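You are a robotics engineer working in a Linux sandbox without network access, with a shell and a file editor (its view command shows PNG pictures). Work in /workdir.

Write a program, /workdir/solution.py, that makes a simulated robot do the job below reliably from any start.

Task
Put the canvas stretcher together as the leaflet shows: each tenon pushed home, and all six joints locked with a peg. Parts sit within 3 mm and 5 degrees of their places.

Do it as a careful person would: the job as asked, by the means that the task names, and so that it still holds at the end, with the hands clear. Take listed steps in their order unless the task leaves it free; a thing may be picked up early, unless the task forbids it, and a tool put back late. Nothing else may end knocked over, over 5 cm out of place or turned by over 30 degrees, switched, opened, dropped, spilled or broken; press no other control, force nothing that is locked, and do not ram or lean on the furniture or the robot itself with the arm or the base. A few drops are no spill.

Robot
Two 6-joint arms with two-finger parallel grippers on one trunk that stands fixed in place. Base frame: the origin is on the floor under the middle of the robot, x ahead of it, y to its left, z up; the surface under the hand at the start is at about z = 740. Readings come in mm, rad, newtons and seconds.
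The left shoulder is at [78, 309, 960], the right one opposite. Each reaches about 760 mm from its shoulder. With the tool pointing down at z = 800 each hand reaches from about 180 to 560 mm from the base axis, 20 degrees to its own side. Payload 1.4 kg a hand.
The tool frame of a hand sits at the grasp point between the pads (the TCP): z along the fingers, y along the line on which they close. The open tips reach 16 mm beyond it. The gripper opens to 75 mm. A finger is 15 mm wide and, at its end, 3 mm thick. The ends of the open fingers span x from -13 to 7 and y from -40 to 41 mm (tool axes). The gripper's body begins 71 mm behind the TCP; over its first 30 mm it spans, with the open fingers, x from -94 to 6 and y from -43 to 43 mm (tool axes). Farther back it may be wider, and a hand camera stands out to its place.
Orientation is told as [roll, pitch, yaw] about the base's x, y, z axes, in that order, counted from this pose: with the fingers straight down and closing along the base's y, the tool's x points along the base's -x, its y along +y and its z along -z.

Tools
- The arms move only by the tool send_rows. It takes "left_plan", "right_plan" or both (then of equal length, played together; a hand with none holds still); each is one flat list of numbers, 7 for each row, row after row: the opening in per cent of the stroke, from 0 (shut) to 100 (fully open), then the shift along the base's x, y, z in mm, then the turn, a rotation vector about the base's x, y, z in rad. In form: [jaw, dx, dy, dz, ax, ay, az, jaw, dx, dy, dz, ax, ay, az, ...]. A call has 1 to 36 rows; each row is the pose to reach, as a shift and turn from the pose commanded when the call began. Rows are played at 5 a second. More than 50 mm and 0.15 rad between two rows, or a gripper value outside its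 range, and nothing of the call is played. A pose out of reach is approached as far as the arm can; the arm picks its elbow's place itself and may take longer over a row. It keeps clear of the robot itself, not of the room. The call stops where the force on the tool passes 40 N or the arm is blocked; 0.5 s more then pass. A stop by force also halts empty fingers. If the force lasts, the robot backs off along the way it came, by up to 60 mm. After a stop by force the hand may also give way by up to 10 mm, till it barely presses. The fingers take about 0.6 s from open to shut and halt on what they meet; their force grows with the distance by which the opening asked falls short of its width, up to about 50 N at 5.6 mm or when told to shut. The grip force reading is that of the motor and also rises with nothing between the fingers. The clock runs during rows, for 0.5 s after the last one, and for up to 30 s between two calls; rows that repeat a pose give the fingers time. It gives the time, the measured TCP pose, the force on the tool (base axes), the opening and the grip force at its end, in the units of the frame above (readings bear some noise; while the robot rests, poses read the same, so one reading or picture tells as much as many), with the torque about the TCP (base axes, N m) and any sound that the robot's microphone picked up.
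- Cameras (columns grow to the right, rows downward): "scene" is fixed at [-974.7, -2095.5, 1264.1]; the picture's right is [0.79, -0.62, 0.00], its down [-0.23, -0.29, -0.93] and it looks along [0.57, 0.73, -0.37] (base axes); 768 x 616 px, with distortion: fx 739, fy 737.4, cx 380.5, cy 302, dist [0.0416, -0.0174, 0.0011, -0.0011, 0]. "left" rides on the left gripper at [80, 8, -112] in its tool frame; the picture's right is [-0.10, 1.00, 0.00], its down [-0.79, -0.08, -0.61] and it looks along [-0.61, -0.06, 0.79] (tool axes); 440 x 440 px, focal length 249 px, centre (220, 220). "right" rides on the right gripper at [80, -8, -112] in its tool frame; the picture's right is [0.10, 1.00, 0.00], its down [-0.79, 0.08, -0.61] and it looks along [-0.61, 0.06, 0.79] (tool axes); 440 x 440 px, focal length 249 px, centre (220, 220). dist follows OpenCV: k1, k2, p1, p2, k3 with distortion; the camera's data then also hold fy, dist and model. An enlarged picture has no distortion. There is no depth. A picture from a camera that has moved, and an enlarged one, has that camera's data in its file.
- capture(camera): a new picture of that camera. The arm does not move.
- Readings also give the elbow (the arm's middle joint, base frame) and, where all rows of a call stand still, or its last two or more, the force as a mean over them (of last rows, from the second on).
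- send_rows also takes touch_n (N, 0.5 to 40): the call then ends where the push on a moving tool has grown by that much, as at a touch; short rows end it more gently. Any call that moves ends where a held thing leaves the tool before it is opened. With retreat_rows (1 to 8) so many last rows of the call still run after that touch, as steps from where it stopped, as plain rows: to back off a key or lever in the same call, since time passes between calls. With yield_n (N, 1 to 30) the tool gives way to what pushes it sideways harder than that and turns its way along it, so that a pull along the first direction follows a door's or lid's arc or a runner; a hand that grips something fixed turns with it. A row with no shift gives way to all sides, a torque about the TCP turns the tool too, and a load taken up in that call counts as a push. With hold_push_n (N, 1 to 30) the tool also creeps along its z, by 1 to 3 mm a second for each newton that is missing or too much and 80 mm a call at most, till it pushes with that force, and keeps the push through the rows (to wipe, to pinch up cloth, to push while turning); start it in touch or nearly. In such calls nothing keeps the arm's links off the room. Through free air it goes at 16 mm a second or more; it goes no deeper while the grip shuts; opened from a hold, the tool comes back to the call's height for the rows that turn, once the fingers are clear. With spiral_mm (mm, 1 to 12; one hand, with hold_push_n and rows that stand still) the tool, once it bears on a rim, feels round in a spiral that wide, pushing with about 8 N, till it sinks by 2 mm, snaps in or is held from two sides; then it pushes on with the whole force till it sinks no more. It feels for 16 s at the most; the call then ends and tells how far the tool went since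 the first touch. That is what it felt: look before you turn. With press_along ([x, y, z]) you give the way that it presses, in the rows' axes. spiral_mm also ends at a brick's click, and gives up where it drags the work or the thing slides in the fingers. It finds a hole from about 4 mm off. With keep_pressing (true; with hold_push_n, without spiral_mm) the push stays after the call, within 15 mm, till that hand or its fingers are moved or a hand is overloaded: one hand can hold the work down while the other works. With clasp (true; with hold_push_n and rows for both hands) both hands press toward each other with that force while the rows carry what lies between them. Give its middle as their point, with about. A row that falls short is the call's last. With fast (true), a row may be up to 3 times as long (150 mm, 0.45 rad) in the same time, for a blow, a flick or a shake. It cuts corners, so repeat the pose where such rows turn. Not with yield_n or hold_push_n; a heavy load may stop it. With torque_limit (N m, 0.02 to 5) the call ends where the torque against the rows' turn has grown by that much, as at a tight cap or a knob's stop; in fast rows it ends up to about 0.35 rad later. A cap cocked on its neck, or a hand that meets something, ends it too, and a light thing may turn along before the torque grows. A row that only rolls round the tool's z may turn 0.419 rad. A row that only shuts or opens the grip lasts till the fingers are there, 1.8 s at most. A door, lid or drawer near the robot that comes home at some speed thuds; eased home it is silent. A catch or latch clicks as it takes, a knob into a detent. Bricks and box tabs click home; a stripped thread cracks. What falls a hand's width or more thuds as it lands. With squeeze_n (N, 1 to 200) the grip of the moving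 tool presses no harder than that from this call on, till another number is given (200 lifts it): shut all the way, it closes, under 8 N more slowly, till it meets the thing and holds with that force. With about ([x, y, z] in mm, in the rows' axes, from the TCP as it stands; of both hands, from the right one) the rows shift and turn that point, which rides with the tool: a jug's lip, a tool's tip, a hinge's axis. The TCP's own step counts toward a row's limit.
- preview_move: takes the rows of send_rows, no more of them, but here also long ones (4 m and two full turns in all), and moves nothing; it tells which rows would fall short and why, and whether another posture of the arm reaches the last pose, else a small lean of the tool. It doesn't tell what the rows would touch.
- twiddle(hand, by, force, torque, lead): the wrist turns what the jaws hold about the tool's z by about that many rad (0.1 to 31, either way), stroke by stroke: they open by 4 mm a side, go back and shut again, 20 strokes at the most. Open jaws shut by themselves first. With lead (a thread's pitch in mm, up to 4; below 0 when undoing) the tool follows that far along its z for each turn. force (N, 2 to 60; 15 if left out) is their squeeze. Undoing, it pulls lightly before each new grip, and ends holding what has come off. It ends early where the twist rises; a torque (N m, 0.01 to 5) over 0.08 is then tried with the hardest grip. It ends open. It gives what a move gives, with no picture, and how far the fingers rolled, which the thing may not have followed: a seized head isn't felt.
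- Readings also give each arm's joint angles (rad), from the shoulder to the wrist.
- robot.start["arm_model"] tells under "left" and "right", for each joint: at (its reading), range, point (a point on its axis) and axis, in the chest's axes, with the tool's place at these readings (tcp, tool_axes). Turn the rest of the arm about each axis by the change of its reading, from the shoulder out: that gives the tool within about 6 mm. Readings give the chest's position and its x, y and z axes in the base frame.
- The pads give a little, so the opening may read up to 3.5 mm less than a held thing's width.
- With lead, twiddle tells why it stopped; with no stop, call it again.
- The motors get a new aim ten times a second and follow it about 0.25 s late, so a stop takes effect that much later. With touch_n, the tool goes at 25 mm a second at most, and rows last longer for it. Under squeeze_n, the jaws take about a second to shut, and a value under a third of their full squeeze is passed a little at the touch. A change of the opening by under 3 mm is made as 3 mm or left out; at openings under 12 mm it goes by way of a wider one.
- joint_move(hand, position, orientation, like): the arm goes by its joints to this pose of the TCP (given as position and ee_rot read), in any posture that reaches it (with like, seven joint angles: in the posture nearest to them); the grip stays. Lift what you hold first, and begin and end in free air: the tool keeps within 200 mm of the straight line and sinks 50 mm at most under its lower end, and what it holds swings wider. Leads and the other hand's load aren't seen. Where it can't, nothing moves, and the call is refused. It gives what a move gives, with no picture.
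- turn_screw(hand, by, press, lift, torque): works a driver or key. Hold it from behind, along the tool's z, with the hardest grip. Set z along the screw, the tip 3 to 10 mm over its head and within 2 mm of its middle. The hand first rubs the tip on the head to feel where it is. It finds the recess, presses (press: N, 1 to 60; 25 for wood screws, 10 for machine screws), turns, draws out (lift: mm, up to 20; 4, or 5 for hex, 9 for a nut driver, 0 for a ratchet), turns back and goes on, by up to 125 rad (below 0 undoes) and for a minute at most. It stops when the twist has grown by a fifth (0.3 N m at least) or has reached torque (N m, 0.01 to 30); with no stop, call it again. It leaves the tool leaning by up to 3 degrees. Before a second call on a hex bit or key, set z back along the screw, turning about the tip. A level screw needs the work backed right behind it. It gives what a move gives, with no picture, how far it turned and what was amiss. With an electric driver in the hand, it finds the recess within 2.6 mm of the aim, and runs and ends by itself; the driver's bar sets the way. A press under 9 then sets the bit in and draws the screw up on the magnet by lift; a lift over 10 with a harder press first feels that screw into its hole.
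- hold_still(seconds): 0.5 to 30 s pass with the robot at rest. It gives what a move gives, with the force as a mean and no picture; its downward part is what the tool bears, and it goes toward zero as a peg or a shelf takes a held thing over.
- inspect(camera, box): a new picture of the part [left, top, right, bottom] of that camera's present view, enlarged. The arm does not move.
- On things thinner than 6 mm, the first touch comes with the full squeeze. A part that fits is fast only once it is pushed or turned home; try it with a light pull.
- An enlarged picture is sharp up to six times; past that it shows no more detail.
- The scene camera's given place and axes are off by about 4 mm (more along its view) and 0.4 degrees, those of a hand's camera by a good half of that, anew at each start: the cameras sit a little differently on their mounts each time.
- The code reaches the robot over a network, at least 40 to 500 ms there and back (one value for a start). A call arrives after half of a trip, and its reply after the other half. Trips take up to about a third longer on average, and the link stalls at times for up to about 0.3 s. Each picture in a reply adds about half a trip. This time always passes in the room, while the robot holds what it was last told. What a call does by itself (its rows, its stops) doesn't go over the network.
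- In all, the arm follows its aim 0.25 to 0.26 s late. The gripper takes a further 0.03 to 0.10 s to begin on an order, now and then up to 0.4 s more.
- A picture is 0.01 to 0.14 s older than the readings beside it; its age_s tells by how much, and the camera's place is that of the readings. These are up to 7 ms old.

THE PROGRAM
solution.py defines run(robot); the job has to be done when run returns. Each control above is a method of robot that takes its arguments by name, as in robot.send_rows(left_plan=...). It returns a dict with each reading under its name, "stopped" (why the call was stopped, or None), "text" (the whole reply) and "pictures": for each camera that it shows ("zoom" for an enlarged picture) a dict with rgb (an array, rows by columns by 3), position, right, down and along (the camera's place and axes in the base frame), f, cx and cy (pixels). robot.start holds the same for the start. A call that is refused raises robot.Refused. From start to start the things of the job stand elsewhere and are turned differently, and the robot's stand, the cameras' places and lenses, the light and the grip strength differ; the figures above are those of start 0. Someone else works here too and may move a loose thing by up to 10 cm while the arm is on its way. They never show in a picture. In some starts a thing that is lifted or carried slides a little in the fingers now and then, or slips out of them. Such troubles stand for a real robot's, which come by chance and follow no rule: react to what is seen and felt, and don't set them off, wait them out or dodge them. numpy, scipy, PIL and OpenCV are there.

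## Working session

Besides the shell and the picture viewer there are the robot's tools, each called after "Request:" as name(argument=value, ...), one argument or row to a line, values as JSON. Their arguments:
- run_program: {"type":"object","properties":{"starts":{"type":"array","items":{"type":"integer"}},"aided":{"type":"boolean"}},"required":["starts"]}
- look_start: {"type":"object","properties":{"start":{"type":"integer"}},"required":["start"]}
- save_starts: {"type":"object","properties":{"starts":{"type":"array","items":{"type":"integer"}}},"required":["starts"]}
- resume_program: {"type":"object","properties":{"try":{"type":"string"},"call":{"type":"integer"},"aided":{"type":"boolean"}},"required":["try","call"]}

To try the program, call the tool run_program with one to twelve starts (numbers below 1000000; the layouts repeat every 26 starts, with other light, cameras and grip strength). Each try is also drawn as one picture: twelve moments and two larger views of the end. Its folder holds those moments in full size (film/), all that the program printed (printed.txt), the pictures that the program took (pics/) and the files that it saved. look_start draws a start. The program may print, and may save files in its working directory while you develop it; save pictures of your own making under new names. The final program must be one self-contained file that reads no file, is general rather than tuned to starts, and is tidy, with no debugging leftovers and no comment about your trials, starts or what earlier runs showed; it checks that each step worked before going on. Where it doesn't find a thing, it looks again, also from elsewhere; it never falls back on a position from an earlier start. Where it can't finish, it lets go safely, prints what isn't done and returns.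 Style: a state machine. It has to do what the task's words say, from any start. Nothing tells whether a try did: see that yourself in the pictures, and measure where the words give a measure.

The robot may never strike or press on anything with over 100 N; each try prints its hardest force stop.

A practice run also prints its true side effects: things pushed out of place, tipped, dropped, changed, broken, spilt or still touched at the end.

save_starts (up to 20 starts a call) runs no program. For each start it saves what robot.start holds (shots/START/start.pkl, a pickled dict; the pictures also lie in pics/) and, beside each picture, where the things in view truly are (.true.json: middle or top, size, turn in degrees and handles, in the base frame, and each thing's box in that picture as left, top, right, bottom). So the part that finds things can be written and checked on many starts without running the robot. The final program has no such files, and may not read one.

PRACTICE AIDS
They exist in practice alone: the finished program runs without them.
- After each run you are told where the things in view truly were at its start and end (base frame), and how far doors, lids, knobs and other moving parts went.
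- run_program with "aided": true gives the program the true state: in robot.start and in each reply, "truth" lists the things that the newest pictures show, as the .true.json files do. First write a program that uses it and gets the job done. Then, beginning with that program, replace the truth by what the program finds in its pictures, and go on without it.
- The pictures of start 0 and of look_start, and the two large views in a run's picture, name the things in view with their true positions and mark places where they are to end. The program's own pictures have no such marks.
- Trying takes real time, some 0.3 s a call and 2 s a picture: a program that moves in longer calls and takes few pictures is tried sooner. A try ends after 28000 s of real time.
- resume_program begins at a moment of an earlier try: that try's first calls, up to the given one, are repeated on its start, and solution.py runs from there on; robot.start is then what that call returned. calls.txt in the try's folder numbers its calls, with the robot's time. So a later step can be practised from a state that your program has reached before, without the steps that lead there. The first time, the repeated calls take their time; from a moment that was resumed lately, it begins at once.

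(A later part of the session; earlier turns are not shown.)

```bash
cd /workdir && cat dev/p6_skills.py
```

```text
# ---------------------------------------------------------------- what the hands and their cameras can do

DRIFT = spread(0.15, 0.06)                                                  # of a part, from one picture to the next
SLIP = np.diag(np.r_[1.5, 0.15, 1.0, np.radians([0.3, 1.0, 0.3])] ** 2)     # of a thing in the fingers, in tool axes
CLOSE_UP, OVERVIEW, AFAR = (50, 0, 48), (0, 0, 130), (-190, 0, 270)         # spots in a hand's view, in the tool frame


class Hands:
    def __init__(self, robot):
        self.world = World()
        self.arms = [Arm(robot, self.world, side) for side in ("right", "left")]
        self.kit = Kit(self.world)
        self.taken_at = None                    # the tool's pose at the last grip
        self.handled = []                       # the body that was touched last

    # -------- looking

    def doubted(self, needed):
        """The units that the last picture speaks against; a glimpse is enough only for those that are needed."""
        return [unit for unit in self.kit.units() if self.world.contradicted(unit, 12 if set(unit) & set(needed) else 35)]

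    def look(self, arm, needed=(), centre=None, zoom=1.0):
        """Brings the beliefs up to date with a new picture; the needed parts have to be where they were believed."""
        world, picture = self.world, arm.picture(centre, zoom)
        for part in world.parts:
            world.loosen([part], DRIFT)
        before = world.snapshot()
        world.fit(arm, picture)
        if self.doubted(needed):
            world.restore(before)
            self.sort_out(arm, picture, needed)
        for part in needed:
            if part.lost:
                raise Setback(f"the {part.kind} is not where it was")
        return picture

    def sort_out(self, arm, picture, needed):
        """Takes the bearings from the board alone; parts that then are not found close by count as lost."""
        world, board = self.world, self.kit.board
        before = world.snapshot()
        world.fit(arm, picture, [part for part in world.parts if part is not board])
        if world.contradicted([board]):
            world.restore(before)
            if picture.zoom > 1.1 or not world.find_flat(arm, picture, [board]):
                world.fit(arm, picture, world.parts)
        for unit in self.doubted(needed):
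            part = unit[0]
            if part.holder is not None:
                self.slipped(part.holder, 3)
            elif part is not board:
                world.loosen(unit if part.kind == "peg" else self.kit.body(part), spread(4, 1.5))
                world.loosen(unit, spread(1.5, 0.5))
            self.kit.tighten(part)
        before = world.snapshot()
        world.fit(arm, picture, [board])
        lost = [part for unit in self.doubted(needed) for part in unit if part is not board and part.holder is None]
        if lost:
            world.restore(before)
            for part in lost:
                part.lost = True
            world.fit(arm, picture, [board])

    def slipped(self, arm, size=1.0):
        axes = both_axes(arm.pose[:3, :3])
        self.world.loosen(arm.held, size ** 2 * axes @ SLIP @ axes.T, apply(arm.pose, PAD))

    def servo(self, arm, goal, watch, tolerance=np.inf, tries=4):
        """Moves and watches in turn till the tool is at goal(), which follows the beliefs. Tells how far off it ends."""
        for attempt in range(tries):
            arm.settle(goal(), trust=0.5 if attempt else 0.9)
            watch()
            step = step_between(arm.pose, goal())
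            miss = np.linalg.norm(step[:3] * [1, 1, 0.6]) + 60 * np.linalg.norm(step[3:])
            if miss < tolerance:
                break
        return miss

    def view(self, place, spot, yaw=0.0):
        """Brings the camera of one of the hands over a place, facing about that way, and returns the arm."""
        arm, T = viewpoint(self.arms, place, spot, yaw, 90)
        if arm is None:
            raise Setback("a place is out of sight")
        self.park(arm.other)
        arm.travel(T, jaw=FULL_GAP)
        return arm

    def measure_peg(self, arm, peg, bar, index):
        """Looks closely at a peg in its hole, and tells how far it stands out."""
        self.look(arm, [bar, peg])
        self.world.pin(peg, bar, index, max(0, peg.place[2] - bar.hole(index)[2]))
        self.world.loosen([peg], spread(0.3, 0, 2))
        self.look(arm, [bar, peg], peg.place, 3.5)
        return peg.place[2] - bar.hole(index)[2]

    def measure_seam(self, arm, bar, index):
        """Looks closely at a joint; the member's gap is the width of the dark line at its shoulder."""
        member = self.kit.member_in(bar, index)
        self.look(arm, [bar, member])
        picture = self.look(arm, [bar, member], bar.hole(index) + 14 * bar.pose[:3, 1], 3)
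        ys, xs = np.arange(17, 28, 0.1), MORTISES[index] + np.linspace(-9, 9, 40)
        grid = np.stack(np.broadcast_arrays(xs[:, None], ys[None], 9.0), -1)
        pixels = picture.project(apply(inverse(arm.camera) @ bar.pose, grid))
        brightness = picture.sample(pixels)[..., 2].mean(0)
        slope = brightness[4:] - brightness[:-4]
        fall = slope[:45].argmin()
        rise = fall + slope[fall:].argmax()
        if picture.shows(pixels).all() and min(-slope[fall], slope[rise]) > 0.02:
            return max(0.0, (rise - fall) * 0.1 - 0.5)
        return self.kit.gap(member, bar, index)

    # -------- taking and leaving

    def park(self, arm, yaw=0):
        rest = hand_pose((330, 380 * arm.sign, 900), yaw, 10)
        if distance(arm.pose, rest) > 60:
            arm.travel(rest)

    def take(self, grip, body, squeeze=FIRM):
        arm, part = grip.arm, body[0]
        watch = partial(self.look, arm, [part])

        def tool(height):
            return shifted(part.pose @ grip.hold @ flat(0, -arm.off_centre), UP * height)

        self.park(arm.other)
        arm.travel(tool(60), jaw=part.opening(tool(0)))
        watch()
        self.servo(arm, lambda: tool(26), watch, 5)
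        if self.servo(arm, lambda: tool(0.5), watch, 2.5) > 4:
            raise Setback(f"the hand does not get to the {part.kind}")
        arm.set_jaw(0, squeeze)
        self.taken_at, self.handled = arm.pose, body
        if not arm.pinches(part):
            raise Setback(f"the {part.kind} is not between the fingers")
        swing = spread(1.5, 5, 0.5, 2) if part.kind == "peg" else spread(1.5, 1.5, 0.5, 0.7)
        self.world.loosen(body, spread(0.5, 0) if part.standing else swing, arm.place)
        for piece in body:
            self.world.set_holder(piece, arm)
        self.kit.tighten(part)
        self.look(arm, [part])
        if len(body) == 1 and part.kind != "peg":
            arm.off_centre = apply(part.T, apply(inverse(part.T), PAD) * [1, 0, 1])[1].clip(-4, 4)

    def check_hold(self, arm, part):
        if not arm.pinches(part):
            raise Setback(f"the {part.kind} has slipped out")
        self.slipped(arm)
        self.kit.tighten(part)
        self.look(arm, [part])

    def let_go(self, arm):
        body, arm.sag = self.handled if arm.held else [], np.zeros(6)
        arm.move(arm.pose)
        arm.set_jaw(body[0].opening(arm.pose) if body else min(arm.gap + 18, FULL_GAP))
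        if body:
            if body[0].kind == "peg":
                self.world.set_holder(body[0], None)
            else:
                self.world.lay_flat(body)
            self.world.loosen(body, spread(1.5, 0.7), arm.place)
            self.kit.tighten(body[0])

    def withdraw(self, arm, height=55):
        arm.move(shifted(arm.pose, UP * height))

    def carry(self, body, leg):
        """Takes a body and holds it over the end of the leg."""
        arm, part = leg.grip.arm, body[0]
        way = self.kit.way(body, leg.grip, part.pose, leg.goal)
        self.take(leg.grip, body)
        arm.settle(shifted(arm.pose, UP * LIFT))
        self.check_hold(arm, part)
        arm.move(*way, pace=20)
        self.check_hold(arm, part)

    def set_down(self, arm, part, goal):
        def tool(height):
            return shifted(goal, UP * height) @ inverse(part.T)

        self.servo(arm, lambda: tool(14), partial(self.look, arm, [part]), 5, tries=2)
        arm.creep([tool(height) for height in np.linspace(12, -2, 8)])
        self.let_go(arm)
        self.withdraw(arm)
        self.look(arm, [part])

    def rake(self, body, start, end, force):
        """Draws shut fingertips from one point to another, pressing down; the body has to be looked for afterwards."""
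        def tools(yaw, tilt):
            return [hand_pose(point, yaw, tilt) @ flat(*-TIP) for point in np.linspace(start, end, 16)]

        options = [(arm, tools(yaw, tilt), tilt / 40) for arm, yaw, tilt in product(self.arms, range(-60, 61, 30), TILTS)]
        options = [(arm, poses, cost + max(map(arm.strain, poses[::5]))) for arm, poses, cost in options
                   if not self.kit.in_the_way(np.vstack([apply(T, hand_points(0)) for T in poses]), body, 3)]
        arm, poses, cost = min(options, key=lambda option: option[2], default=(None, None, np.inf))
        if cost == np.inf:
            raise Setback(f"no room to shift the {body[0].kind}")
        self.park(arm.other)
        arm.travel(shifted(poses[0], UP * 60), jaw=0)
        self.look(arm)
        self.servo(arm, lambda: shifted(poses[0], UP * 20), partial(self.look, arm), 3, tries=3)
        self.handled, way = body, (end - start) / np.linalg.norm(end - start)
        arm.creep([shifted(poses[0], UP * height) for height in np.linspace(18, -9, 12).clip(0)],
                  np.outer(np.linspace(-1.5, 1, 12).clip(0), -force * UP))
        for friction in (0.4, 0.8, 1.2):
            ahead = [T for T in poses if (T[:3, 3] - arm.place) @ way > 0]
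            if len(ahead) > 3:
                arm.creep(ahead, [force * (friction * way - UP)] * len(ahead))
        arm.ease_off()
        self.withdraw(arm)
        change = flat(*(end - start) / 2)
        self.world.put(body, change @ body[0].level, spread(0, 0))
        for part in body:
            part.lost = True

    def free(self, arm):
        """Leaves what the hand holds where it is safe, and takes the hand up."""
        body = self.handled if arm.held else []
        if body and arm.gap < 5:
            self.world.lay_flat(body)
            for part in body:
                part.lost = True
        elif body and len(self.kit.body(body[0])) == len(body) and arm.place[2] > self.taken_at[2, 3] + 8:
            if not (body[0].standing and self.rack_peg(arm, body[0])):
                over = shifted(self.taken_at, UP * LIFT)
                arm.move(shifted(arm.pose, UP * max(0, over[2, 3] - arm.place[2])), over, pace=20)
                arm.move(self.taken_at, pace=6)
        if arm.held or arm.jaw == 0 and arm.gap > 3:
            self.let_go(arm)
        if arm.place[2] < SAFE_Z - 10:
            self.withdraw(arm, SAFE_Z - arm.place[2])

    # -------- joining

    @contextmanager
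    def holding_down(self, arm, bar, index):
        """Keeps a long bar pressed onto the board for the while."""
        def tool(height, aside=0.0):
            return holding(arm, bar.pose, index, height, aside)

        watch = partial(self.look, arm, [bar])
        arm.travel(tool(60, 120), jaw=0)
        try:
            arm.move(tool(45, 25))
            watch()
            self.servo(arm, lambda: tool(14), watch, 4, tries=3)
            arm.move(tool(-1), pace=3)
            list(arm.press(tool(0), TIP, -UP, (4, 10, 17)))
            yield
        finally:
            arm.ease_off()
            arm.move(*(shifted(arm.pose, (0, aside * arm.sign, up)) for aside, up in ((0, 15), (25, 45), (120, 65))))

    def join(self, grip, member, bar, index):
        """Slides a member along the board into a mortise, in a light grip that lets it line up by itself."""
        world, kit = self.world, self.kit
        body, flip = kit.body(member, bar), facing(member, bar)
        arm, beside = grip.arm, [part for part in kit.body(bar) if part not in body]

        def tool(gap, aside=0.0):
            return seat(bar.pose, index, gap) @ flat(0, aside, -0.7) @ flip @ inverse(member.T)

        def watch(pushed=0.2):
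            world.loosen(beside, spread(2.5 * pushed, 1.2 * pushed), bar.place)
            for unit in kit.units():
                if unit[0] in beside:
                    world.loosen(unit, spread(0.7 * pushed, 0.2 * pushed))
            self.slipped(arm, 0.2 + pushed / 2)
            kit.tighten(member)
            for eye in (arm.other, arm):
                self.look(eye, [bar, member])
            return kit.gap(member, bar, index)

        def slide(gaps, force, aside=0.0):
            rise = np.clip((min(TENON, gaps[0] + 1) - gaps) / 6 + (np.arange(len(gaps)) - 12).clip(0) / 4, 0, 1)
            arm.creep([tool(gap, aside) for gap in gaps], np.outer(rise, -force * bar.pose[:3, 1]))
            return watch(1)

        self.take(grip, body, LIGHT)
        with self.holding_down(arm.other, bar, index):
            gap = watch(1)
            for aside in (0, -1.3, 1.3, -2.6, 2.6, 0):
                if gap > TENON - 4:
                    self.servo(arm, lambda: tool(TENON + 6, aside), watch, 1.3, tries=3)
                    gap = slide(np.linspace(TENON + 5, TENON - 10, 16), 2, aside)
            if gap > TENON - 4:
                arm.ease_off()
                raise Setback(f"the {member.kind} does not go into its mortise")
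            for force in (2.5, 3, 4, 5):
                if gap > 0.6 or force == 2.5:
                    gap = slide(np.r_[np.linspace(gap, 0, 12), np.zeros(8)], force)
            arm.ease_off()
            self.let_go(arm)
        self.withdraw(arm)

    # -------- pegging

    def take_peg(self, peg, grips):
        """Takes a peg by the easiest of the grips and returns the arm, or None if none of them serves where it is."""
        if peg.standing:
            options = [(*self.kit.upright(peg, grip, peg.place), grip) for grip in grips]
        else:
            options = [(cost, peg.pose, grip) for cost, grip in zip(self.kit.costs([peg], grips, peg.pose), grips)]
        cost, T, grip = min(options, key=lambda option: option[0])
        if cost == np.inf:
            return None
        peg.T = T
        self.take(grip, [peg])
        return grip.arm

    def lift_peg(self, arm, peg):
        arm.move(shifted(arm.pose, UP * 24), pace=4)
        arm.settle(shifted(arm.pose, UP * 20))
        self.check_hold(arm, peg)

    def insert_peg(self, arm, peg, part, index):
        """Sets a held peg into a hole, with the other hand watching from the side. Tells whether it went in."""
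        _, over = self.kit.upright(peg, Grip(arm, inverse(peg.T), 0), part.hole(index))
        eye, lookout = viewpoint([arm.other], part.hole(index), AFAR, 75 * arm.sign, 30)

        def tool(height):
            return pose(over[:3, :3], part.hole(index) + UP * height) @ inverse(peg.T)

        def watch():
            self.watch_peg(arm, peg, part, index)
            if eye:
                self.look(eye, [], part.hole(index) + UP * 12, 6)

        arm.travel(tool(50), pace=25)
        if eye:
            eye.travel(lookout, jaw=FULL_GAP)
            self.look(eye)
        self.check_hold(arm, peg)
        self.servo(arm, lambda: tool(SHANK + 16), watch)
        for _ in range(4):
            self.servo(arm, lambda: tool(SHANK + 6), watch, 1.2, tries=4)
            arm.creep([tool(height) for height in np.linspace(SHANK + 5, 4, 14)])
            if self.watch_peg(arm, peg, part, index) < SHANK - 3:
                return self.drive_peg(arm, peg, part, index, tool(0))
        arm.move(tool(SHANK + 16), pace=4)
        return False

    def watch_peg(self, arm, peg, part, index):
        self.slipped(arm, 0.1)
        self.look(arm, [part, peg], part.hole(index) + UP * 8, 2.5)
        return peg.place[2] - part.hole(index)[2]

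    def drive_peg(self, arm, peg, part, index, goal):
        """Presses a held peg home and lets go of it; one that does not go is drawn out again. Tells which it was."""
        for _ in arm.press(goal, PAD, -UP, (4, 8, 12, 17, 22)):
            height = self.watch_peg(arm, peg, part, index)
            if height < 0.5:
                break
        arm.ease_off()
        if height > 5:
            arm.move(shifted(goal, UP * (SHANK + 16)), pace=4)
            return False
        self.let_go(arm)
        self.world.loosen([part] if part is self.kit.board else self.kit.body(part), spread(0.7, 0.3), peg.place)
        self.world.pin(peg, part, index, max(0, height))
        self.world.loosen([peg], spread(0.3, 0, 1))
        self.withdraw(arm, 35)
        return True

    def rack_peg(self, arm, peg):
        """Tries to put a held peg back into the rack."""
        kit, grip = self.kit, Grip(arm, inverse(peg.T), 0)
        empty = [index for index in range(6) if not kit.peg_in(kit.board, index)]
        cost, index = min((kit.upright(peg, grip, kit.board.hole(index))[0], index) for index in empty)
        return cost < np.inf and self.insert_peg(arm, peg, kit.board, index)
```

```bash
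cd /workdir && cat dev/p5_plan.py
```

```text
# ---------------------------------------------------------------- joints, room and routes

LIFT = 50.0                         # at this height a bar clears the others and their pegs
STAND_OFF = TENON + 12              # the gap at which a part waits before its mortises
GRIP_Z = 10.5                       # of the tool over the middle of a bar
MIDDLE = (480, 0)                   # both arms reach well round here
TILTS = (10, 16, 22, 28, 34, 40)
RIGHTING_TILT = 52                  # a hand that sets a peg in at this tilt can have picked it up lying

Grip = namedtuple("Grip", "arm hold cost")      # hold is the tool's pose in the frame of the gripped part
Leg = namedtuple("Leg", "grip goal")
Lock = namedtuple("Lock", "member peg home")


def seat(T, index, gap=0.0):
    """The pose of a member in a mortise of a long bar that lies at T."""
    return T @ flat(MORTISES[index], HOME + gap, 0, 90)


def facing(member, bar):
    """The half turn, or none, after which the x of a member points away from a long bar."""
    return flat(yaw=0 if member.pose[:3, 0] @ bar.pose[:3, 1] > 0 else 180)


def holding(arm, T, index, height=0.0, aside=0.0):
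    """The pose at which shut fingers hold down a long bar at T, beside a mortise; None if that is off the bar."""
    x = MORTISES[index] - 100 * arm.sign
    if abs(x) > 110:
        return None
    return T @ hand_pose((x - aside * arm.sign, 0, 9 + height), 90 - 90 * arm.sign, 35) @ flat(*-TIP)


def viewpoint(arms, place, spot, yaw, swing):
    """The arm and the pose that most easily show a place at a spot of the view, facing within a swing of the yaw."""
    options = [(arm, hand_pose(place, yaw + aside, tilt) @ flat(0.6 * back, 0, -0.8 * back) @ flat(*-np.array(spot)),
                abs(aside) / 30 + abs(tilt - 20) / 40 + back / 40)
               for arm, aside, tilt, back in product(arms, range(-swing, swing + 1, 15), range(0, 41, 10), (0, 40, 80))]
    arm, T, _ = min(options, key=lambda o: o[0].strain(o[1]) + distance(o[0].pose, o[1]) / 1000 + o[2])
    return (arm, T) if arm.strain(T) < np.inf else (None, None)


def connected(part, links):
    parts = [part]
    for known in parts:
        parts += [b for link in links for a, b in (link, link[::-1]) if a is known and b and b not in parts]
    return parts


@lru_cache
def hand_points(gap):
    """Points on the fingers, and a little outside the hand's body and camera."""
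    fingers = [np.linspace(a, b, 8) for hull in finger_hulls(gap) for a, b in combinations(hull[:5], 2)]
    rims = [(x, 47, -62) for x in range(-103, -60, 10)] + [(-103, 47, z) for z in (-75, -90, -105)]
    rims += [(-64, gap / 2 + 8, z) for z in (-36, -50)]
    rims += [(x, 30, -96 - 1.3 * (x - 100)) for x in (80, 90, 100, 110, 121)]
    return np.vstack(fingers + [np.linspace((x, -y, z), (x, y, z), 9) for x, y, z in rims])


def footprint(body):
    """Points round a body at half height, in the frame of its first part."""
    return np.vstack([apply(inverse(body[0].pose) @ part.pose, part.shape.points[::5]) for part in body]) * [1, 1, 0]


class Kit:
    """The parts, how they are joined, and where there is room for them."""

    def __init__(self, world):
        self.world, self.board = world, world.add("board")
        self.longs = [world.add("long bar") for _ in range(2)]
        self.members = [world.add(kind) for kind in ("short bar", "short bar", "brace")]
        self.pegs = [world.add("peg") for _ in range(6)]
        self.locks = {}                         # by long bar and mortise

    @staticmethod
    def gap(member, bar, index):
        """How far a member is from home in a mortise; endless unless it is lined up."""
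        T = inverse(bar.pose) @ member.pose
        lined_up = abs(T[0, 3] - MORTISES[index]) < 12 and abs(T[0, 0]) < 0.1 and T[1, 3] > HOME - 8
        return T[1, 3] - HOME if lined_up else np.inf

    def member_in(self, bar, index):
        return next((member for member in self.members if self.gap(member, bar, index) < TENON - 4), None)

    def peg_in(self, part, index):
        for peg in self.pegs:
            x, y, z = peg.place - part.hole(index)
            if peg.standing and np.hypot(x, y) < 4 and -4 < z < SHANK - 3:
                return peg
        return None

    def lock(self, bar, index):
        member = self.member_in(bar, index)
        self.locks[bar, index] = Lock(member, self.peg_in(bar, index), seat(flat(), index) @ facing(member, bar))

    def body(self, part, without=None):
        """The part and all that is stuck together with it."""
        links = [(bar, self.member_in(bar, i)) for bar in self.longs for i in range(3)]
        links += [(base, self.peg_in(base, i))
                  for base in self.longs + [self.board] for i in range(len(base.shape.holes))]
        return connected(part, [link for link in links if link[0] is not without])

    def load(self, part):
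        """The body that a part belongs to, beginning with the part to carry it by: the brace, if that is in it."""
        return self.body(self.members[2] if self.members[2] in self.body(part) else part)

    def units(self):
        """The parts, grouped by what is locked together."""
        links, units = [(bar, part) for (bar, _), lock in self.locks.items() for part in lock[:2]], []
        for part in self.world.parts:
            if not any(part in unit for unit in units):
                units.append(connected(part, links))
        return units

    def tighten(self, root):
        """Believes all that is locked to a part to be where the joints have it, give or take their play."""
        known, play = [root], spread(0.3, 0.6, 0, 0.5 if root.holder else 0)
        for base in known:
            for (bar, index), (member, peg, home) in self.locks.items():
                for a, b, T in ((bar, member, home), (member, bar, inverse(home)),
                                (bar, peg, flat(*bar.shape.holes[index]) @ UPRIGHT)):
                    if a is base and b not in known:
                        self.world.attach(b, a, T)
                        self.world.loosen([b], play, bar.hole(index))
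                        known.append(b)

    def in_the_way(self, points, ignored, margin):
        """The parts that come within a margin of these points, sideways."""
        return [part for part in self.world.parts if part not in ignored and not part.lost
                and part.shape.holds(apply(inverse(part.pose), points), margin * np.hypot(*part.pose[:2, :3])).any()]

    def overhang(self, points, allowed):
        """How far the points stand out over the board, beyond what is allowed at the edge next to the robot."""
        x, y, _ = apply(inverse(self.board.pose), points).T
        return max(0, -x.min() - allowed - BOARD_HALF[0], x.max() - BOARD_HALF[0], np.abs(y).max() - BOARD_HALF[1])

    def work_place(self):
        """For a long bar: along the board's near edge, midway between the arms, the mortises facing away."""
        middle = apply(inverse(self.board.pose), (self.board.place[0] - BOARD_HALF[0], 0, 0))[1]
        return self.board.pose @ flat(34 - BOARD_HALF[0], middle, 9, -90)

    def grips(self, body):
        """Ways to hold a body by its first part, round its centre of mass; a lying peg by its head or its ends."""
        if body[0].kind == "peg":
            return [Grip(arm, hand_pose((-1.5 if yaw % 180 else 7.5, 0, -1.5), yaw, tilt) @ flat(*-PAD) @ flat(offset),
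                         abs(offset) / 6 + abs(tilt - 20) / 40 + yaw % 180 / 90)
                    for arm, offset, yaw, tilt in product(self.world.arms, (-3, 0, 3), range(0, 360, 90), TILTS)]
        weights = [part.shape.blocks[0].half.prod() for part in body]
        balance = apply(inverse(body[0].pose), np.average([part.place for part in body], 0, weights))[0]
        return [Grip(arm, hand_pose((balance + offset, 0, GRIP_Z), flip, tilt), abs(offset) / 60 + abs(tilt - 20) / 40)
                for arm, offset, flip, tilt in product(self.world.arms, (-50, -30, -15, 0, 15, 30, 50), (0, 180), TILTS)
                if abs(balance + offset) < body[0].shape.blocks[0].half[0] - 20]

    def pushing_grip(self, member, bar, index):
        """A grip close to the tenon, for an arm whose fellow can hold the long bar meanwhile; None if out of reach."""
        grips = [Grip(arm, facing(member, bar) @ hand_pose((-55, 0, GRIP_Z), 0, tilt), abs(tilt - 16) / 40)
                 for arm, tilt in product(self.world.arms, TILTS) if holding(arm.other, bar.pose, index) is not None]
        costs = [grip.cost + grip.arm.strain(member.pose @ grip.hold)
                 + grip.arm.other.strain(holding(grip.arm.other, bar.pose, index)) for grip in grips]
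        return grips[np.argmin(costs)] if min(costs) < np.inf else None

    def costs(self, body, grips, T):
        """How awkward each grip is with the body at T; endless if out of reach or if the fingers have no room."""
        costs = np.array([grip.cost + grip.arm.strain(T @ grip.hold) for grip in grips])
        first, margin = body[0], body[0].shape.slack / 6
        others = [part for part in self.world.parts if part not in body[1:]]
        for i in np.flatnonzero(costs < np.inf):
            points = apply(grips[i].hold, hand_points(first.opening(first.pose @ grips[i].hold)))
            if (apply(T, points)[:, 2].min() < BENCH_TOP or self.in_the_way(apply(T, points), body, margin)
                    or self.in_the_way(apply(first.pose, points), others, margin)):
                costs[i] = np.inf
        return costs

    def way(self, body, grip, a, b):
        """Tool poses that carry a body from over a to over b within reach and over the board, or None."""
        points, held = footprint(body), inverse(grip.hold)
        allowed = self.overhang(apply(a, points), 100)
        a, b = (shifted(T @ grip.hold, UP * LIFT) for T in (a, b))
        inward = pose(a[:3, :3], (a[:3, 3] + b[:3, 3]) / 2 - [50, 0, 0])
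        for corners in ([], [pose(b[:3, :3], a[:3, 3])], [pose(a[:3, :3], b[:3, 3])],
                        [inward, pose(b[:3, :3], inward[:3, 3])]):
            poses = [T for start, end in zip([a] + corners, corners + [b]) for T in line(start, end)]
            if grip.arm.reaches(poses) and all(self.overhang(apply(T @ held, points), 100) <= allowed
                                               for T in poses[len(poses) // 4:]):
                return corners + [b]
        return None

    def best_leg(self, body, grips, costs, a, b):
        for i in np.argsort(costs)[:6]:
            if costs[i] < np.inf and self.way(body, grips[i], a, b) is not None:
                return costs[i], grips[i]
        return np.inf, None

    def free_places(self, body):
        """Poses on the board at which a body has room, the nearest to both arms first. A peg may lie on a short bar."""
        points = footprint(body)
        places = [self.board.pose @ flat(x, y, body[0].shape.height - BOARD_TOP, yaw)
                  for x, y, yaw in product(range(-120, 81, 40), range(-280, 281, 40), range(0, 360, 30))]
        if body[0].kind == "peg":
            places += [bar.pose @ flat(x, 0, 9 + HEAD, yaw) @ flat(-7) for bar in self.members[:2]
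                       for x, yaw in product(range(-60, 61, 30), range(0, 360, 30))]
        for T in sorted(places, key=lambda T: np.linalg.norm(T[:2, 3] - MIDDLE)):
            if not self.overhang(apply(T, points), 50) and not self.in_the_way(apply(T, points), body, 12):
                yield T

    def aside(self, body, *tests):
        """A leg that brings a body to a free place; the place passes the earliest of the tests that any can."""
        here, grips = body[0].pose, self.grips(body)
        at_start, least, leg = self.costs(body, grips, here), np.inf, None
        for test in tests if at_start.min() < np.inf else ():
            for T in filter(test, self.free_places(body)):
                cost, grip = self.best_leg(body, grips, at_start + self.costs(body, grips, T), here, T)
                if cost < least - 0.2:
                    least, leg = cost, Leg(grip, T)
                if least < at_start.min() + 2:
                    break
            if leg:
                return leg
        raise Setback(f"no way to put the {body[0].kind} aside")

    def elbow_room(self, body):
        """For a body that lies too close to others for the fingers: the shift that helps most."""
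        points, peg = apply(body[0].pose, footprint(body)), body[0].kind == "peg"

        def crowding(shift):
            near = sum(len(self.in_the_way(piece + shift, body, margin))
                       for piece in np.array_split(points, 8) for margin in (0, 7, 14, 21))
            remote = np.linalg.norm((body[0].place + shift)[:2] - MIDDLE)
            return near + remote / 100 + (0 if peg else self.overhang(points + shift, 50))

        return min(((body[0].level @ flat(yaw=yaw))[:3, 1] * way
                    for yaw in range(0, 360, 45 if peg else 180) for way in (16, 28)), key=crowding)

    def route(self, body, goals):
        """The first leg of the easiest way to bring a body to one of the goals, by way of stop-overs if need be."""
        here, grips = body[0].pose, self.grips(body)
        at_goals = [(goal, self.costs(body, grips, goal)) for goal in goals]

        def last_leg(T):
            at_start = self.costs(body, grips, T)
            return min(((*self.best_leg(body, grips, at_start + costs, T, goal), goal) for goal, costs in at_goals),
                       key=lambda leg: leg[0])

        cost, grip, goal = last_leg(here)
        legs = [(cost, Leg(grip, goal))]
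        if cost > 3.5:
            at_start = self.costs(body, grips, here)
            for T in self.free_places(body):
                second = last_leg(T)[0]
                if second < np.inf:
                    first, grip = self.best_leg(body, grips, at_start + self.costs(body, grips, T), here, T)
                    legs += [(1 + max(first, second) + min(first, second) / 4, Leg(grip, T))] if grip else []
                if len(legs) > 12:
                    break
        cost, leg = min(legs, key=lambda item: item[0])
        if cost == np.inf:
            raise Setback(f"no way to move the {body[0].kind}")
        return leg

    def upright(self, peg, grip, place):
        """How awkward it is to hold a peg upright at a place, and the pose for it: being round, it may face any way."""
        poses = {yaw: flat(*place, yaw) @ UPRIGHT for yaw in range(-70, 71, 10)}
        options = [(self.costs([peg], [grip], T)[0] + abs(yaw) / 200, T) for yaw, T in poses.items()]
        return min(options, key=lambda option: option[0])

    def peg_grips(self, peg, target):
        """The grips by which a peg can be set in at a place, with what they cost there."""
        grips = [Grip(arm, inverse(UPRIGHT) @ hand_pose((0, 0, 8.5 + (tilt > 45)), 0, tilt) @ flat(*-PAD), tilt / 60)
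                 for arm, tilt in product(self.world.arms, (RIGHTING_TILT, *(TILTS if peg.standing else ())))]
        return [grip._replace(cost=grip.cost + self.upright(peg, grip, target)[0]) for grip in grips]

    def next_peg(self, index):
        """A stray peg first; else one from the rack, the farther back the nearer the hole is to the rack."""
        in_rack = sorted(self.body(self.board)[1:], key=lambda peg: peg.place[0])
        stray = [peg for peg in self.pegs if self.body(peg) == [peg]]
        if not stray + in_rack:
            raise Setback("no peg is left")
        return stray[0] if stray else in_rack[(index * (len(in_rack) - 1) + 1) // 2]
```

```bash
cd /workdir && cat dev/p4_arm.py && cat dev/hooks.py dev/dbg.py dev/resume.sh dev/sum.sh dev/stat.sh dev/build.sh
```

```text
# ---------------------------------------------------------------- arms

FULL_GAP = 75.0
FIRM, LIGHT = 200, 10                                       # squeeze of the fingers, N
PAD = np.array([-1.0, 0.0, 13.0])                           # where the fingers pinch, in the tool frame
TIP = np.array([5.0, 0.0, 16.0])
SAFE_Z = BAR_TOP + 68                                       # a hand this high clears all parts, also with a peg in it
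PLAY = spread(1.3, 0.3, 1.3, 0.3)                           # of the tool's pose, beyond what joint offsets account for
WANDER = np.radians(0.07) ** 2 / 100                        # of the joint offsets, for each mm of way
SWING = np.array([1, -1, 1, -1, 1, 1]) * 0.022              # overcomes the joints' friction
STIFFNESS = np.array([80, 80, 80, 10, 10, 10]) * 1000.0     # N mm a rad


class Arm:
    def __init__(self, robot, world, side):
        self.robot, self.world, self.side = robot, world, side
        self.chain, self.mount, self.sign = Chain(robot.start, side), MOUNTS[side], 1 if side == "left" else -1
        self.error, self.jaw = np.zeros(12), FULL_GAP
        self.off_centre = 0.0                               # of the line on which the fingers meet, as the camera sees it
        self.take_readings(robot.start)
        self.aim, self.sag = self.read, np.zeros(6)         # the pose last commanded; what a load takes off it
        offsets = np.linalg.inv(np.eye(6) / np.radians(2.2) ** 2 + self.jacobian[:3].T @ self.jacobian[:3] / 8.0 ** 2)
        self.block = world.new_block(block_diag(offsets, PLAY))
        world.arms.append(self)

    @property
    def place(self):
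        return self.pose[:3, 3]

    @property
    def camera(self):
        return self.pose @ self.mount

    @property
    def held(self):
        return [part for part in self.world.parts if part.holder is self]

    @property
    def other(self):
        return next(arm for arm in self.world.arms if arm is not self)

    def pinches(self, part):
        return -3.5 < self.gap - part.span(self.pose) < 1.5

    def take_readings(self, reply):
        angles = Rotation.from_euler("xyz", reply[self.side + "_ee_rot"]).as_matrix()
        self.read = pose(angles @ TOOL_DOWN, reply[self.side + "_position"])
        self.q = self.chain.solve(self.read)
        self.gap, self.force = reply[self.side + "_finger_gap"], np.array(reply[self.side + "_ft_force"])
        self.set_error(self.error)

    def set_error(self, error):
        """The true tool pose is the one read, bent by the joint offsets and moved by the play."""
        bent, self.jacobian = self.chain.forward(self.q + error[:6])
        self.error, self.pose = error, nudged(bent, error[6:])

    def unsettle(self, way):
        """The farther the arm has gone, the less is known of its errors."""
        kept, play = np.exp(-way / 300), slice(self.block.start + 6, self.block.stop)
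        self.world.remap(play, kept * np.eye(len(self.world.cov))[play])
        self.world.cov[self.block, self.block] += block_diag(np.eye(6) * WANDER * way, (1 - kept ** 2) * PLAY)
        self.set_error(np.r_[self.error[:6], kept * self.error[6:]])

    def reading_for(self, T):
        """The pose that will be read when the tool truly is at T."""
        return self.chain.bent(nudged(T, -self.error[6:]), -self.error[:6])

    def strain(self, T):
        """Grows as a pose brings the joints near their limits; endless when it is out of reach."""
        room = self.chain.room(self.chain.solve(T) - self.error[:6])
        return 0.1 / min(room, 0.6) if room > 0.06 else np.inf

    def reaches(self, poses):
        """Whether the arm can go through these poses, one after the other."""
        angles = np.array([self.chain.solve(T) for T in poses]) - self.error[:6]
        return min(map(self.chain.room, angles)) > 0.04 and (np.abs(np.diff(angles, axis=0)) < 1.5).all()

    def give(self, force, point):
        """How far the soft joints give when the tool exerts this force at a point."""
        return self.jacobian.T @ np.r_[force, np.cross(point - self.place, force)] / STIFFNESS

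    def shivering(self, poses, sizes):
        return [self.chain.bent(T, SWING * size * (-1) ** i) for i, (T, size) in enumerate(zip(poses, sizes))]

    def aim_for(self, T):
        return nudged(self.reading_for(T), self.sag)

    def play(self, aims, **options):
        """Sends a list of commanded poses."""
        for start in range(0, len(aims), 36):
            piece = aims[start:start + 36]
            rows = [float(v) for T in piece for v in (100 * self.jaw / FULL_GAP, *step_between(self.aim, T))]
            reply = self.robot.send_rows(**{self.side + "_plan": rows}, **options)
            for arm in self.world.arms:
                before = arm.read
                arm.take_readings(reply)
                arm.unsettle(distance(before, arm.read, 150) + 8 * (arm is self))
            trouble = reply["stopped"] or next((row for row in reply["text"].splitlines() if "out of reach" in row), None)
            self.aim = self.read if trouble else piece[-1]
            if trouble:
                raise Setback(trouble)

    def move(self, *goals, jaw=None, pace=30.0):
        """Goes in straight lines through true poses."""
        self.jaw = self.jaw if jaw is None else jaw
        self.play(self.rows_to(goals, pace) + [self.aim_for(goals[-1])])

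    def rows_to(self, goals, pace):
        poses = [self.aim]
        for T in goals:
            poses += line(poses[-1], self.aim_for(T), pace)
        return poses[1:]

    def settle(self, T, pace=30.0, trust=1.0):
        """Ends a move with a shake that dies down, which frees the joints from friction, and learns what is left over."""
        poses = self.rows_to([T], pace)
        self.play(poses + self.shivering(poses[-1:] * 14, np.linspace(1, 0, 14)))
        left_over = trust * step_between(nudged(self.read, self.sag), self.aim)
        if self.held:
            self.sag = self.sag + left_over
            self.sag[2] = max(self.sag[2], -1.5)            # more than that is the board bearing the load
        else:
            self.aim = nudged(self.aim, -left_over)

    def creep(self, poses, forces=None):
        """Follows true poses with a slight shiver, so that the tool keeps to them and yields to a guiding slope."""
        aims = [self.aim_for(T) for T in poses]
        if forces is not None:
            aims = [self.chain.bent(T, self.give(force, apply(self.pose, PAD))) for T, force in zip(aims, forces)]
        self.play(self.shivering(aims, [0.55] * len(aims)) + aims[-1:])

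    def travel(self, T, **options):
        """Goes up, across with all joints moving evenly, and down to T."""
        start, end = (shifted(P, UP * max(0, SAFE_Z - P[2, 3])) for P in (self.pose, T))
        a, b = self.chain.solve(start), self.chain.solve(end)
        shares = np.linspace(0, 1, int(max(np.abs(b - a).max() / 0.075, distance(start, end, 0) / 25)) + 2)
        across = [self.chain.forward(a + (b - a) * share)[0] for share in shares[1:-1]]
        lowest = min(start[2, 3], end[2, 3])
        self.move(start, *(shifted(P, UP * max(0, lowest - P[2, 3])) for P in across), end, T, **{"pace": 40, **options})

    def set_jaw(self, jaw, squeeze=FIRM):
        self.jaw = jaw
        self.play([self.aim] * (4 if squeeze == FIRM else 7), squeeze_n=squeeze)

    def press(self, goal, point, direction, forces):
        """Presses a point of the tool with each of the forces in turn, keeping it on its line; yields after each."""
        goal, bias = self.reading_for(goal), np.linalg.solve(self.jacobian, self.sag)
        for force in forces:
            miss = step_between(self.read, goal)
            miss[:3] -= direction * (miss[:3] @ direction)
            bias += 0.4 * np.linalg.solve(self.jacobian, miss)
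            self.unsettle(100)
            self.ramp(self.chain.bent(goal, self.give(force * direction, apply(self.pose, point)) + bias))
            yield force

    def ramp(self, aim):
        self.play(line(self.aim, aim, 8) + [aim] * 3)

    def ease_off(self):
        self.ramp(self.read)

    def picture(self, centre=None, zoom=1.0):
        """A picture of the whole view, or enlarged round a point."""
        plain = self.robot.start["pictures"][self.side]
        if centre is None:
            data = self.robot.capture(camera=self.side)["pictures"][self.side]
        else:
            size, (x, y, z) = len(plain["rgb"]), apply(inverse(self.camera), centre)
            half = int(size / 2 / zoom)
            u, v = (int(np.clip(size / 2 + plain["f"] * c / max(z, 1), half, size - half)) for c in (x, y))
            data = self.robot.inspect(camera=self.side, box=[u - half, v - half, u + half, v + half])["pictures"]["zoom"]
        other = self.other
        housing = [HAND_BODY, np.vstack([apply(other.mount, CAMERA_BOX), (0, 0, -150)])]
        hidden = [apply(inverse(self.mount), hull + (0, self.off_centre, 0)) for hull in finger_hulls(self.gap)]
        hidden += [apply(inverse(self.camera) @ other.pose, hull) for hull in finger_hulls(other.gap) + housing]
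        return Picture(data, plain["f"], hidden)


import pickle as _pk, traceback as _tb, inspect as _ins
_C=[0]; _T=[0.0]; _PICS=True; _TRUTH={}
import builtins as _bi
def print(*a):
    with open('log.txt','a') as f: _bi.print(*a,file=f)
    if str(a[0]).startswith(('Setback','Trace','Not done','Done','locked','X')): _bi.print(_C[0],*[str(x)[:70] if not str(x).startswith(('Trace','X')) else x for x in a])
class _Rob:
    def __init__(s,r): s._r=r; s.start=r.start; s.Refused=r.Refused
    def __getattr__(s,n):
        if n.startswith('_'): raise AttributeError(n)
        f=getattr(s._r,n)
        def g(**k):
            _C[0]+=1; r=f(**k); _T[0]=r.get('time',_T[0])
            if r.get('truth'): _TRUTH['last']=r['truth']
            if r.get('stopped'): print('   STOP',r['stopped'])
            elif 'short' in r['text']: print('   TEXT',[l for l in r['text'].splitlines() if 'short' in l])
            return r
        return g
class _P(_pk.Pickler):
    def persistent_id(s,o):
        if isinstance(o,_Rob): return 'robot'
        if isinstance(o,Shape): return 'shape:'+[k for k in SHAPES if SHAPES[k] is o][0]
        if isinstance(o,type) and globals().get(o.__name__) is o and o.__module__==Part.__module__: return 'class:'+o.__name__
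def _load(data,robot):
    import io
    class U(_pk.Unpickler):
        def persistent_load(s,i): return robot if i=='robot' else SHAPES[i[6:]] if i.startswith('shape:') else globals()[i[6:]]
    return U(io.BytesIO(data)).load()
_STATE=None; _LN=[]
import warnings; warnings.filterwarnings('ignore',message='Gimbal')
def _caller():
    return '<'.join(f.function for f in _ins.stack(0)[2:6] if f.function not in ('w','<lambda>','run','_sv','_tk','servo','_l'))
_look=Hands.look
def _l(s,arm,needed=(),centre=None,zoom=1.0):
    pics=[]; op=arm.picture
    arm.picture=lambda *a: pics.append(op(*a)) or pics[-1]
    try: return _look(s,arm,needed,centre,zoom)
    finally:
        del arm.picture
        if pics:
            tag=arm.side[0].upper()+' '+_caller()
            n=list(needed); ALWAYS[:]=n; _N[0]+=1
            if _PICS: cv2.imwrite('o%03d.jpg'%_N[0],cv2.putText(draw(pics[0],s.world),tag,(5,40),0,0.8,(0,255,0),2)[...,::-1],[1,85])
            print(' ',_N[0],tag,sights(s.world),*(['rel',show(inverse(n[0].pose)@n[1].pose),'F',arm.force] if len(n)==2 else ['EYE',show(inverse(_LN[0].pose)@_LN[1].pose),'%d/%.2f'%s.world.sight([_LN[1]])] if zoom==6 and _LN else []))
            if len(n)==2: _LN[:]=n
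Hands.look=_l
_sort=Hands.sort_out
def _so(s,arm,pic,needed):
    _sort(s,arm,pic,needed); print('   SORTED OUT, lost:',[pname(s.world,p) for p in s.world.parts if p.lost])
Hands.sort_out=_so
_servo=Hands.servo
def _sv(s,arm,goal,*a,**k):
    r=_servo(s,arm,goal,*a,**k); m=step_between(arm.pose,goal()); (r<(a[1] if len(a)>1 else 1e9) or print('        servo failed',m[:3],np.degrees(m[3:]),'sag',arm.sag[:3])); return r
Hands.servo=_sv
def _wrap(name):
    f=getattr(Job,name)
    def w(s,*a):
        d=[]
        for x in a:
            if isinstance(x,Part): d.append(pname(s.world,x)+show(x.pose))
            elif isinstance(x,Leg): d.append('%s hold %s -> %s'%(x.grip.arm.side,show(x.grip.hold),show(x.goal)))
            elif isinstance(x,list) and isinstance(x[0],np.ndarray): d.append(show(x[0]))
            elif isinstance(x,list): d.append(pname(s.world,x[0])+'+%d'%(len(x)-1)+show(x[0].pose))
            elif isinstance(x,np.ndarray) and x.ndim==2: d.append(show(x))
            else: d.append(str(x))
        if name=='choose':
            with open('state%04d.pkl'%_C[0],'wb') as _f: _P(_f).dump((s,_N[0],_C[0],s.world.arms[0].robot.start['pictures']['left']['f'],s.world.arms[0].robot.start['pictures']['right']['f']))
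            for b in s.kit.longs:
                g=[s.kit.member_in(b,i) for i in range(3)]
                if any(g): d.append(pname(s.world,b)+show(b.pose)+' gaps '+' '.join('%.1f'%s.kit.gap(m,b,i) if m else '-' for i,m in enumerate(g))+' pegs '+' '.join('%.1f'%(s.kit.peg_in(b,i).place[2]-b.hole(i)[2]) if s.kit.peg_in(b,i) else '-' for i in range(3)))
        print('== call %d t %.0f %s'%(_C[0],_T[0],name),*d)
        return f(s,*((a) if name!='choose' else ()))
    setattr(Job,name,w)
for _n in ('survey','choose','move','lay','fit','lock','finish','recover','check_seam','check_peg','press_peg','inspect','seek','topple','drag','rescue'):
    if hasattr(Job,_n): _wrap(_n)
_ms=Hands.measure_seam
def _m(s,arm,bar,i):
    g=_ms(s,arm,bar,i); print('     seam %.1f believed %.1f'%(g,s.kit.gap(s.kit.member_in(bar,i),bar,i))); return g
Hands.measure_seam=_m
_mp=Hands.measure_peg
def _m2(s,*a):
    g=_mp(s,*a); print('     peg height %.1f'%g); return g
Hands.measure_peg=_m2
_ff=World.find_fallen
def _f2(s,parts,joined,views,doubt):
    T,sc=_ff(s,parts,joined,views,doubt); print('     fallen',pname(s,parts[0]),doubt,show(T),'%.3f'%sc); return T,sc
World.find_fallen=_f2
_fi=World.find
def _f3(s,arm,pic,parts,*a):
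    r=_fi(s,arm,pic,parts,*a)
    if r: print('     found',pname(s,parts[0]),show(parts[0].pose),'%d %.2f'%s.sight(parts))
    return r
World.find=_f3
_ch=Hands.check_hold
def _c(s,arm,part):
    T=part.T; _ch(s,arm,part); m=step_between(T,part.T)
    if np.linalg.norm(m[:3])>1.5 or np.linalg.norm(m[3:5])>0.03: print('     SLID',pname(s.world,part),m[:3],np.degrees(m[3:]),arm.gap)
Hands.check_hold=_c
_take=Hands.take
def _tk(s,grip,body,*a):
    print('     take',pname(s.world,body[0]),grip.arm.side,show(grip.hold)); _take(s,grip,body,*a); print('     gap',grip.arm.gap,'in hand',show(inverse(body[0].T)))
Hands.take=_tk
def run(robot):
    try:
        rb=_Rob(robot)
        if _STATE is None: return Job(rb).run()
        import base64,zlib
        job,_N[0],_C[0],fl,fr=_load(zlib.decompress(base64.b64decode(_STATE)),rb)
        rb.start=dict(pictures={'left':dict(f=fl,rgb=np.zeros((440,440,3))),'right':dict(f=fr,rgb=np.zeros((440,440,3)))})
        fresh=Job.survey; first=[1]
        def sv(s): return s.choose if first and first.pop() else fresh(s)
        Job.survey=sv
        if '_tweak' in globals(): _tweak(job)
        job.run()
    except Exception: print(_tb.format_exc())

np.set_printoptions(precision=2, suppress=True, linewidth=170)
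_N=[0]; ALWAYS=[]
def draw(pic,world,sc=2):
    ed=world.edges
    im=cv2.resize(pic.rgb,None,fx=sc,fy=sc,interpolation=cv2.INTER_CUBIC).copy()
    col=[(0,255,0),(0,0,255),(255,255,0),(0,255,255),(255,0,255)]
    for uv,t,ok,m,n in zip(ed.pixels,ed.sort,world.good,ed.miss,ed.normal):
        p=((uv-m*n+.5)*sc-.5).round().astype(int); c=col[t] if ok else (255,0,0)
        cv2.circle(im,tuple(map(int,p)),1,c,-1)
    return np.ascontiguousarray(im[::-1,::-1])
def pname(world,p):
    return {'board':'bd','long bar':'L','short bar':'s','brace':'br','peg':'p'}[p.kind]+str(world.parts.index(p))
def sights(world):
    out=[]
    for p in world.parts:
        a,b=world.sight([p]); c,d=world.sight([p],world.edges.across)
        if a>8 and (b<0.8 or (c>5 and d<0.6) or p in ALWAYS): out.append('%s:%d/%.2f(%d/%.1f)'%(pname(world,p),a,b,c,d))
    return ' '.join(out)
def dump(pic,world,tag='',folder='.'):
    im=draw(pic,world); _N[0]+=1
    cv2.putText(im,tag,(5,40),0,0.8,(0,255,0),2)
    cv2.imwrite(folder+'/o%03d.jpg'%_N[0],im[...,::-1],[1,85])
    print('  pic',_N[0],tag,sights(world))
def show(T):
    if T[2,0]>0.97: return '[%.1f %.1f %.1f ^ %.1f %.1f]'%(*T[:3,3],*np.degrees(T[:2,0]))
    return '[%.1f %.1f %.1f | %.1f %.1f %.1f]'%(*T[:3,3],*Rotation.from_matrix(T[:3,:3]).as_euler('xyz',degrees=True))
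#!/bin/bash
# usage: resume.sh RUN CALL [extra files]
cd /workdir; r=$1; c=$2; shift 2
python3 -c "
import base64,zlib
print('_STATE=%r'%base64.b64encode(zlib.compress(open('runs/$r/state%04d.pkl'%$c,'rb').read())))" > /tmp/state.py
dev/build.sh dev/dbg.py dev/hooks.py /tmp/state.py "$@"
#!/bin/bash
# short summary of a run
grep "==\|  peg h\|  fallen\|  found\|  seam\|Setb\|STOP\|servo f\|SLID\|lost: \['\|Traceback\|Error" $(ls runs/$1/log.txt runs/$1/printed.txt 2>/dev/null | head -1) | grep -v "choose" | sed -E 's/ \| -?0\.0 -?0\.0//g; s/ 761\.0//g; s/\.[0-9]//g; s/== call //; s/ hold \[([-0-9]+) 0 10 \| 180 ([0-9]+) ([-0-9]+)\]/ o\1 t\2 f\3/' | cut -c1-${2:-130}
#!/bin/bash
for d in runs/$1_start*; do echo "$(basename $d) looks $(grep -cE '^  [0-9]+ [LR] ' $d/log.txt) sorted $(grep -c 'SORTED' $d/log.txt) lost $(grep -c "lost: \['" $d/log.txt) weak $(grep -oE '[Lsr][0-9]:[0-9]{2,}/0\.[0-6]' $d/log.txt | wc -l) servo $(grep -c 'servo failed' $d/log.txt) setbacks $(grep -c Setback $d/log.txt) $(tail -1 $d/log.txt | cut -c1-12)"; done
#!/bin/bash
cd /workdir; cat dev/p[1-9]_*.py "$@" > solution.py; python3 -m py_compile solution.py
```

```bash
cd /workdir && grep -n "fit" runs/047_start31007/log.txt | head -20; awk '/call 480|#480/{f=1} f' runs/047_start31007/log.txt | head -5; ls runs/047_start31007 | head -80
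```

```text
79:== call 98 t 228 fit s4[584.5 120.7 761.0 | 0.0 0.0 177.4] L1[436.3 -3.5 761.0 | -0.0 0.0 -92.4] 0
81:  41 L take<join<fit s4:119/1.00(30/1.0)
84:  44 L take<join<fit s4:79/0.88(25/0.6)
86:  45 R holding_down<__enter__<join<fit L1:90/1.00(12/1.0)
88:  47 R watch<join<fit L1:89/1.00(13/1.0) s4:65/0.98(10/1.0) rel [-130.5 142.2 -0.4 | -0.3 0.0 -90.4] F [ 0.3 -0.2 16.5]
89:  48 L watch<join<fit L1:75/1.00(30/1.0) s4:79/0.89(25/0.7) rel [-129.8 141.7 -0.3 | -0.3 0.0 -90.3] F [ 1.2 -0.5 -0.1]
96:  55 R watch<slide<join<fit L1:89/1.00(12/1.0) s4:61/0.98(4/1.0) rel [-129.1 117.2 -0.0 | -0.2 0.0 -90.2] F [-0.5  0.  15.7]
97:  56 L watch<slide<join<fit L1:125/1.00(41/1.0) s4:40/0.98(1/0.6) rel [-129.5 117.1 -0.1 | -0.1 0.0 -90.2] F [-0.4  0.6  1.3]
98:  57 R watch<slide<join<fit L1:89/1.00(12/1.0) s4:62/0.99(6/1.0) rel [-129.4 98.4 -0.1 | -0.2 0.3 -90.1] F [-0.2 -0.2 14. ]
99:  58 L watch<slide<join<fit L1:123/0.95(35/1.0) s4:17/1.00(0/0.0) rel [-129.9 98.8 -0.1 | -0.3 0.2 -90.0] F [ 8.4 -1.9 -0.1]
118:== call 162 t 350 fit s3[574.6 -139.4 761.0 | 0.0 0.0 -2.4] L1[435.6 -3.3 761.0 | -0.0 0.0 -92.6] 2
120:  69 R take<join<fit s3:121/1.00(31/1.0)
123:  72 R take<join<fit s3:80/0.99(25/1.0)
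125:  73 L holding_down<__enter__<join<fit L1:90/1.00(11/1.0)
127:  75 L watch<join<fit L1:88/1.00(12/1.0) s3:59/0.99(10/1.0) rel [131.1 142.9 -0.5 | -0.1 0.2 90.3] F [-0.2  0.  16.5]
128:  76 R watch<join<fit L1:73/1.00(29/1.0) s3:80/0.99(25/1.0) rel [129.8 143.0 -0.5 | -0.1 0.3 90.3] F [-0.5 -0.7  0.5]
136:  83 L watch<slide<join<fit L1:88/0.99(12/1.0) s3:59/0.96(3/1.0) rel [129.4 116.5 -0.1 | 0.1 0.2 90.4] F [ 0.9  1.1 15.8]
137:  84 R watch<slide<join<fit L1:125/1.00(41/1.0) s3:38/0.99(1/0.7) rel [130.0 116.4 -0.2 | 0.1 0.2 90.2] F [0.8 0.3 1.5]
138:  85 L watch<slide<join<fit L1:88/1.00(12/1.0) s3:59/0.99(6/1.0) rel [129.3 98.6 -0.4 | -0.1 0.0 90.1] F [-0.5  0.6 16.5]
139:  86 R watch<slide<join<fit L1:122/1.00(35/1.0) s3:17/1.00(0/0.0) rel [130.3 99.3 -0.7 | -0.2 0.1 89.9] F [3.9 1.1 0.6]
== call 480 t 986 choose L1[675.6 -9.2 761.0 | -0.0 0.0 88.3] gaps -0.0 0.3 -0.0 pegs -0.0 0.0 0.0
== call 480 t 986 fit br5[575.6 -6.3 761.0 | -0.0 -0.0 -1.7] L2[431.4 -2.6 761.0 | -0.0 0.0 -91.9] 1
     take br5 right [-55.0 0.0 10.5 | 180.0 28.0 180.0]
  211 R take<join<fit br5:99/0.99(20/1.0)
  212 R take bd0:9/0.57(9/0.6) br5:98/0.99(22/1.0)
calls.txt
film
film.png
log.txt
o001.jpg
o002.jpg
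o003.jpg
o004.jpg
o005.jpg
o006.jpg
o007.jpg
o008.jpg
o009.jpg
o010.jpg
o011.jpg
o012.jpg
o013.jpg
o014.jpg
o015.jpg
o016.jpg
o017.jpg
o018.jpg
o019.jpg
o020.jpg
o021.jpg
o022.jpg
o023.jpg
o024.jpg
o025.jpg
o026.jpg
o027.jpg
o028.jpg
o029.jpg
o030.jpg
o031.jpg
o032.jpg
o033.jpg
o034.jpg
o035.jpg
o036.jpg
o037.jpg
o038.jpg
o039.jpg
o040.jpg
o041.jpg
o042.jpg
o043.jpg
o044.jpg
o045.jpg
o046.jpg
o047.jpg
o048.jpg
o049.jpg
o050.jpg
o051.jpg
o052.jpg
o053.jpg
o054.jpg
o055.jpg
o056.jpg
o057.jpg
o058.jpg
o059.jpg
o060.jpg
o061.jpg
o062.jpg
o063.jpg
o064.jpg
o065.jpg
o066.jpg
o067.jpg
o068.jpg
o069.jpg
o070.jpg
o071.jpg
o072.jpg
o073.jpg
o074.jpg
o075.jpg
o076.jpg
```

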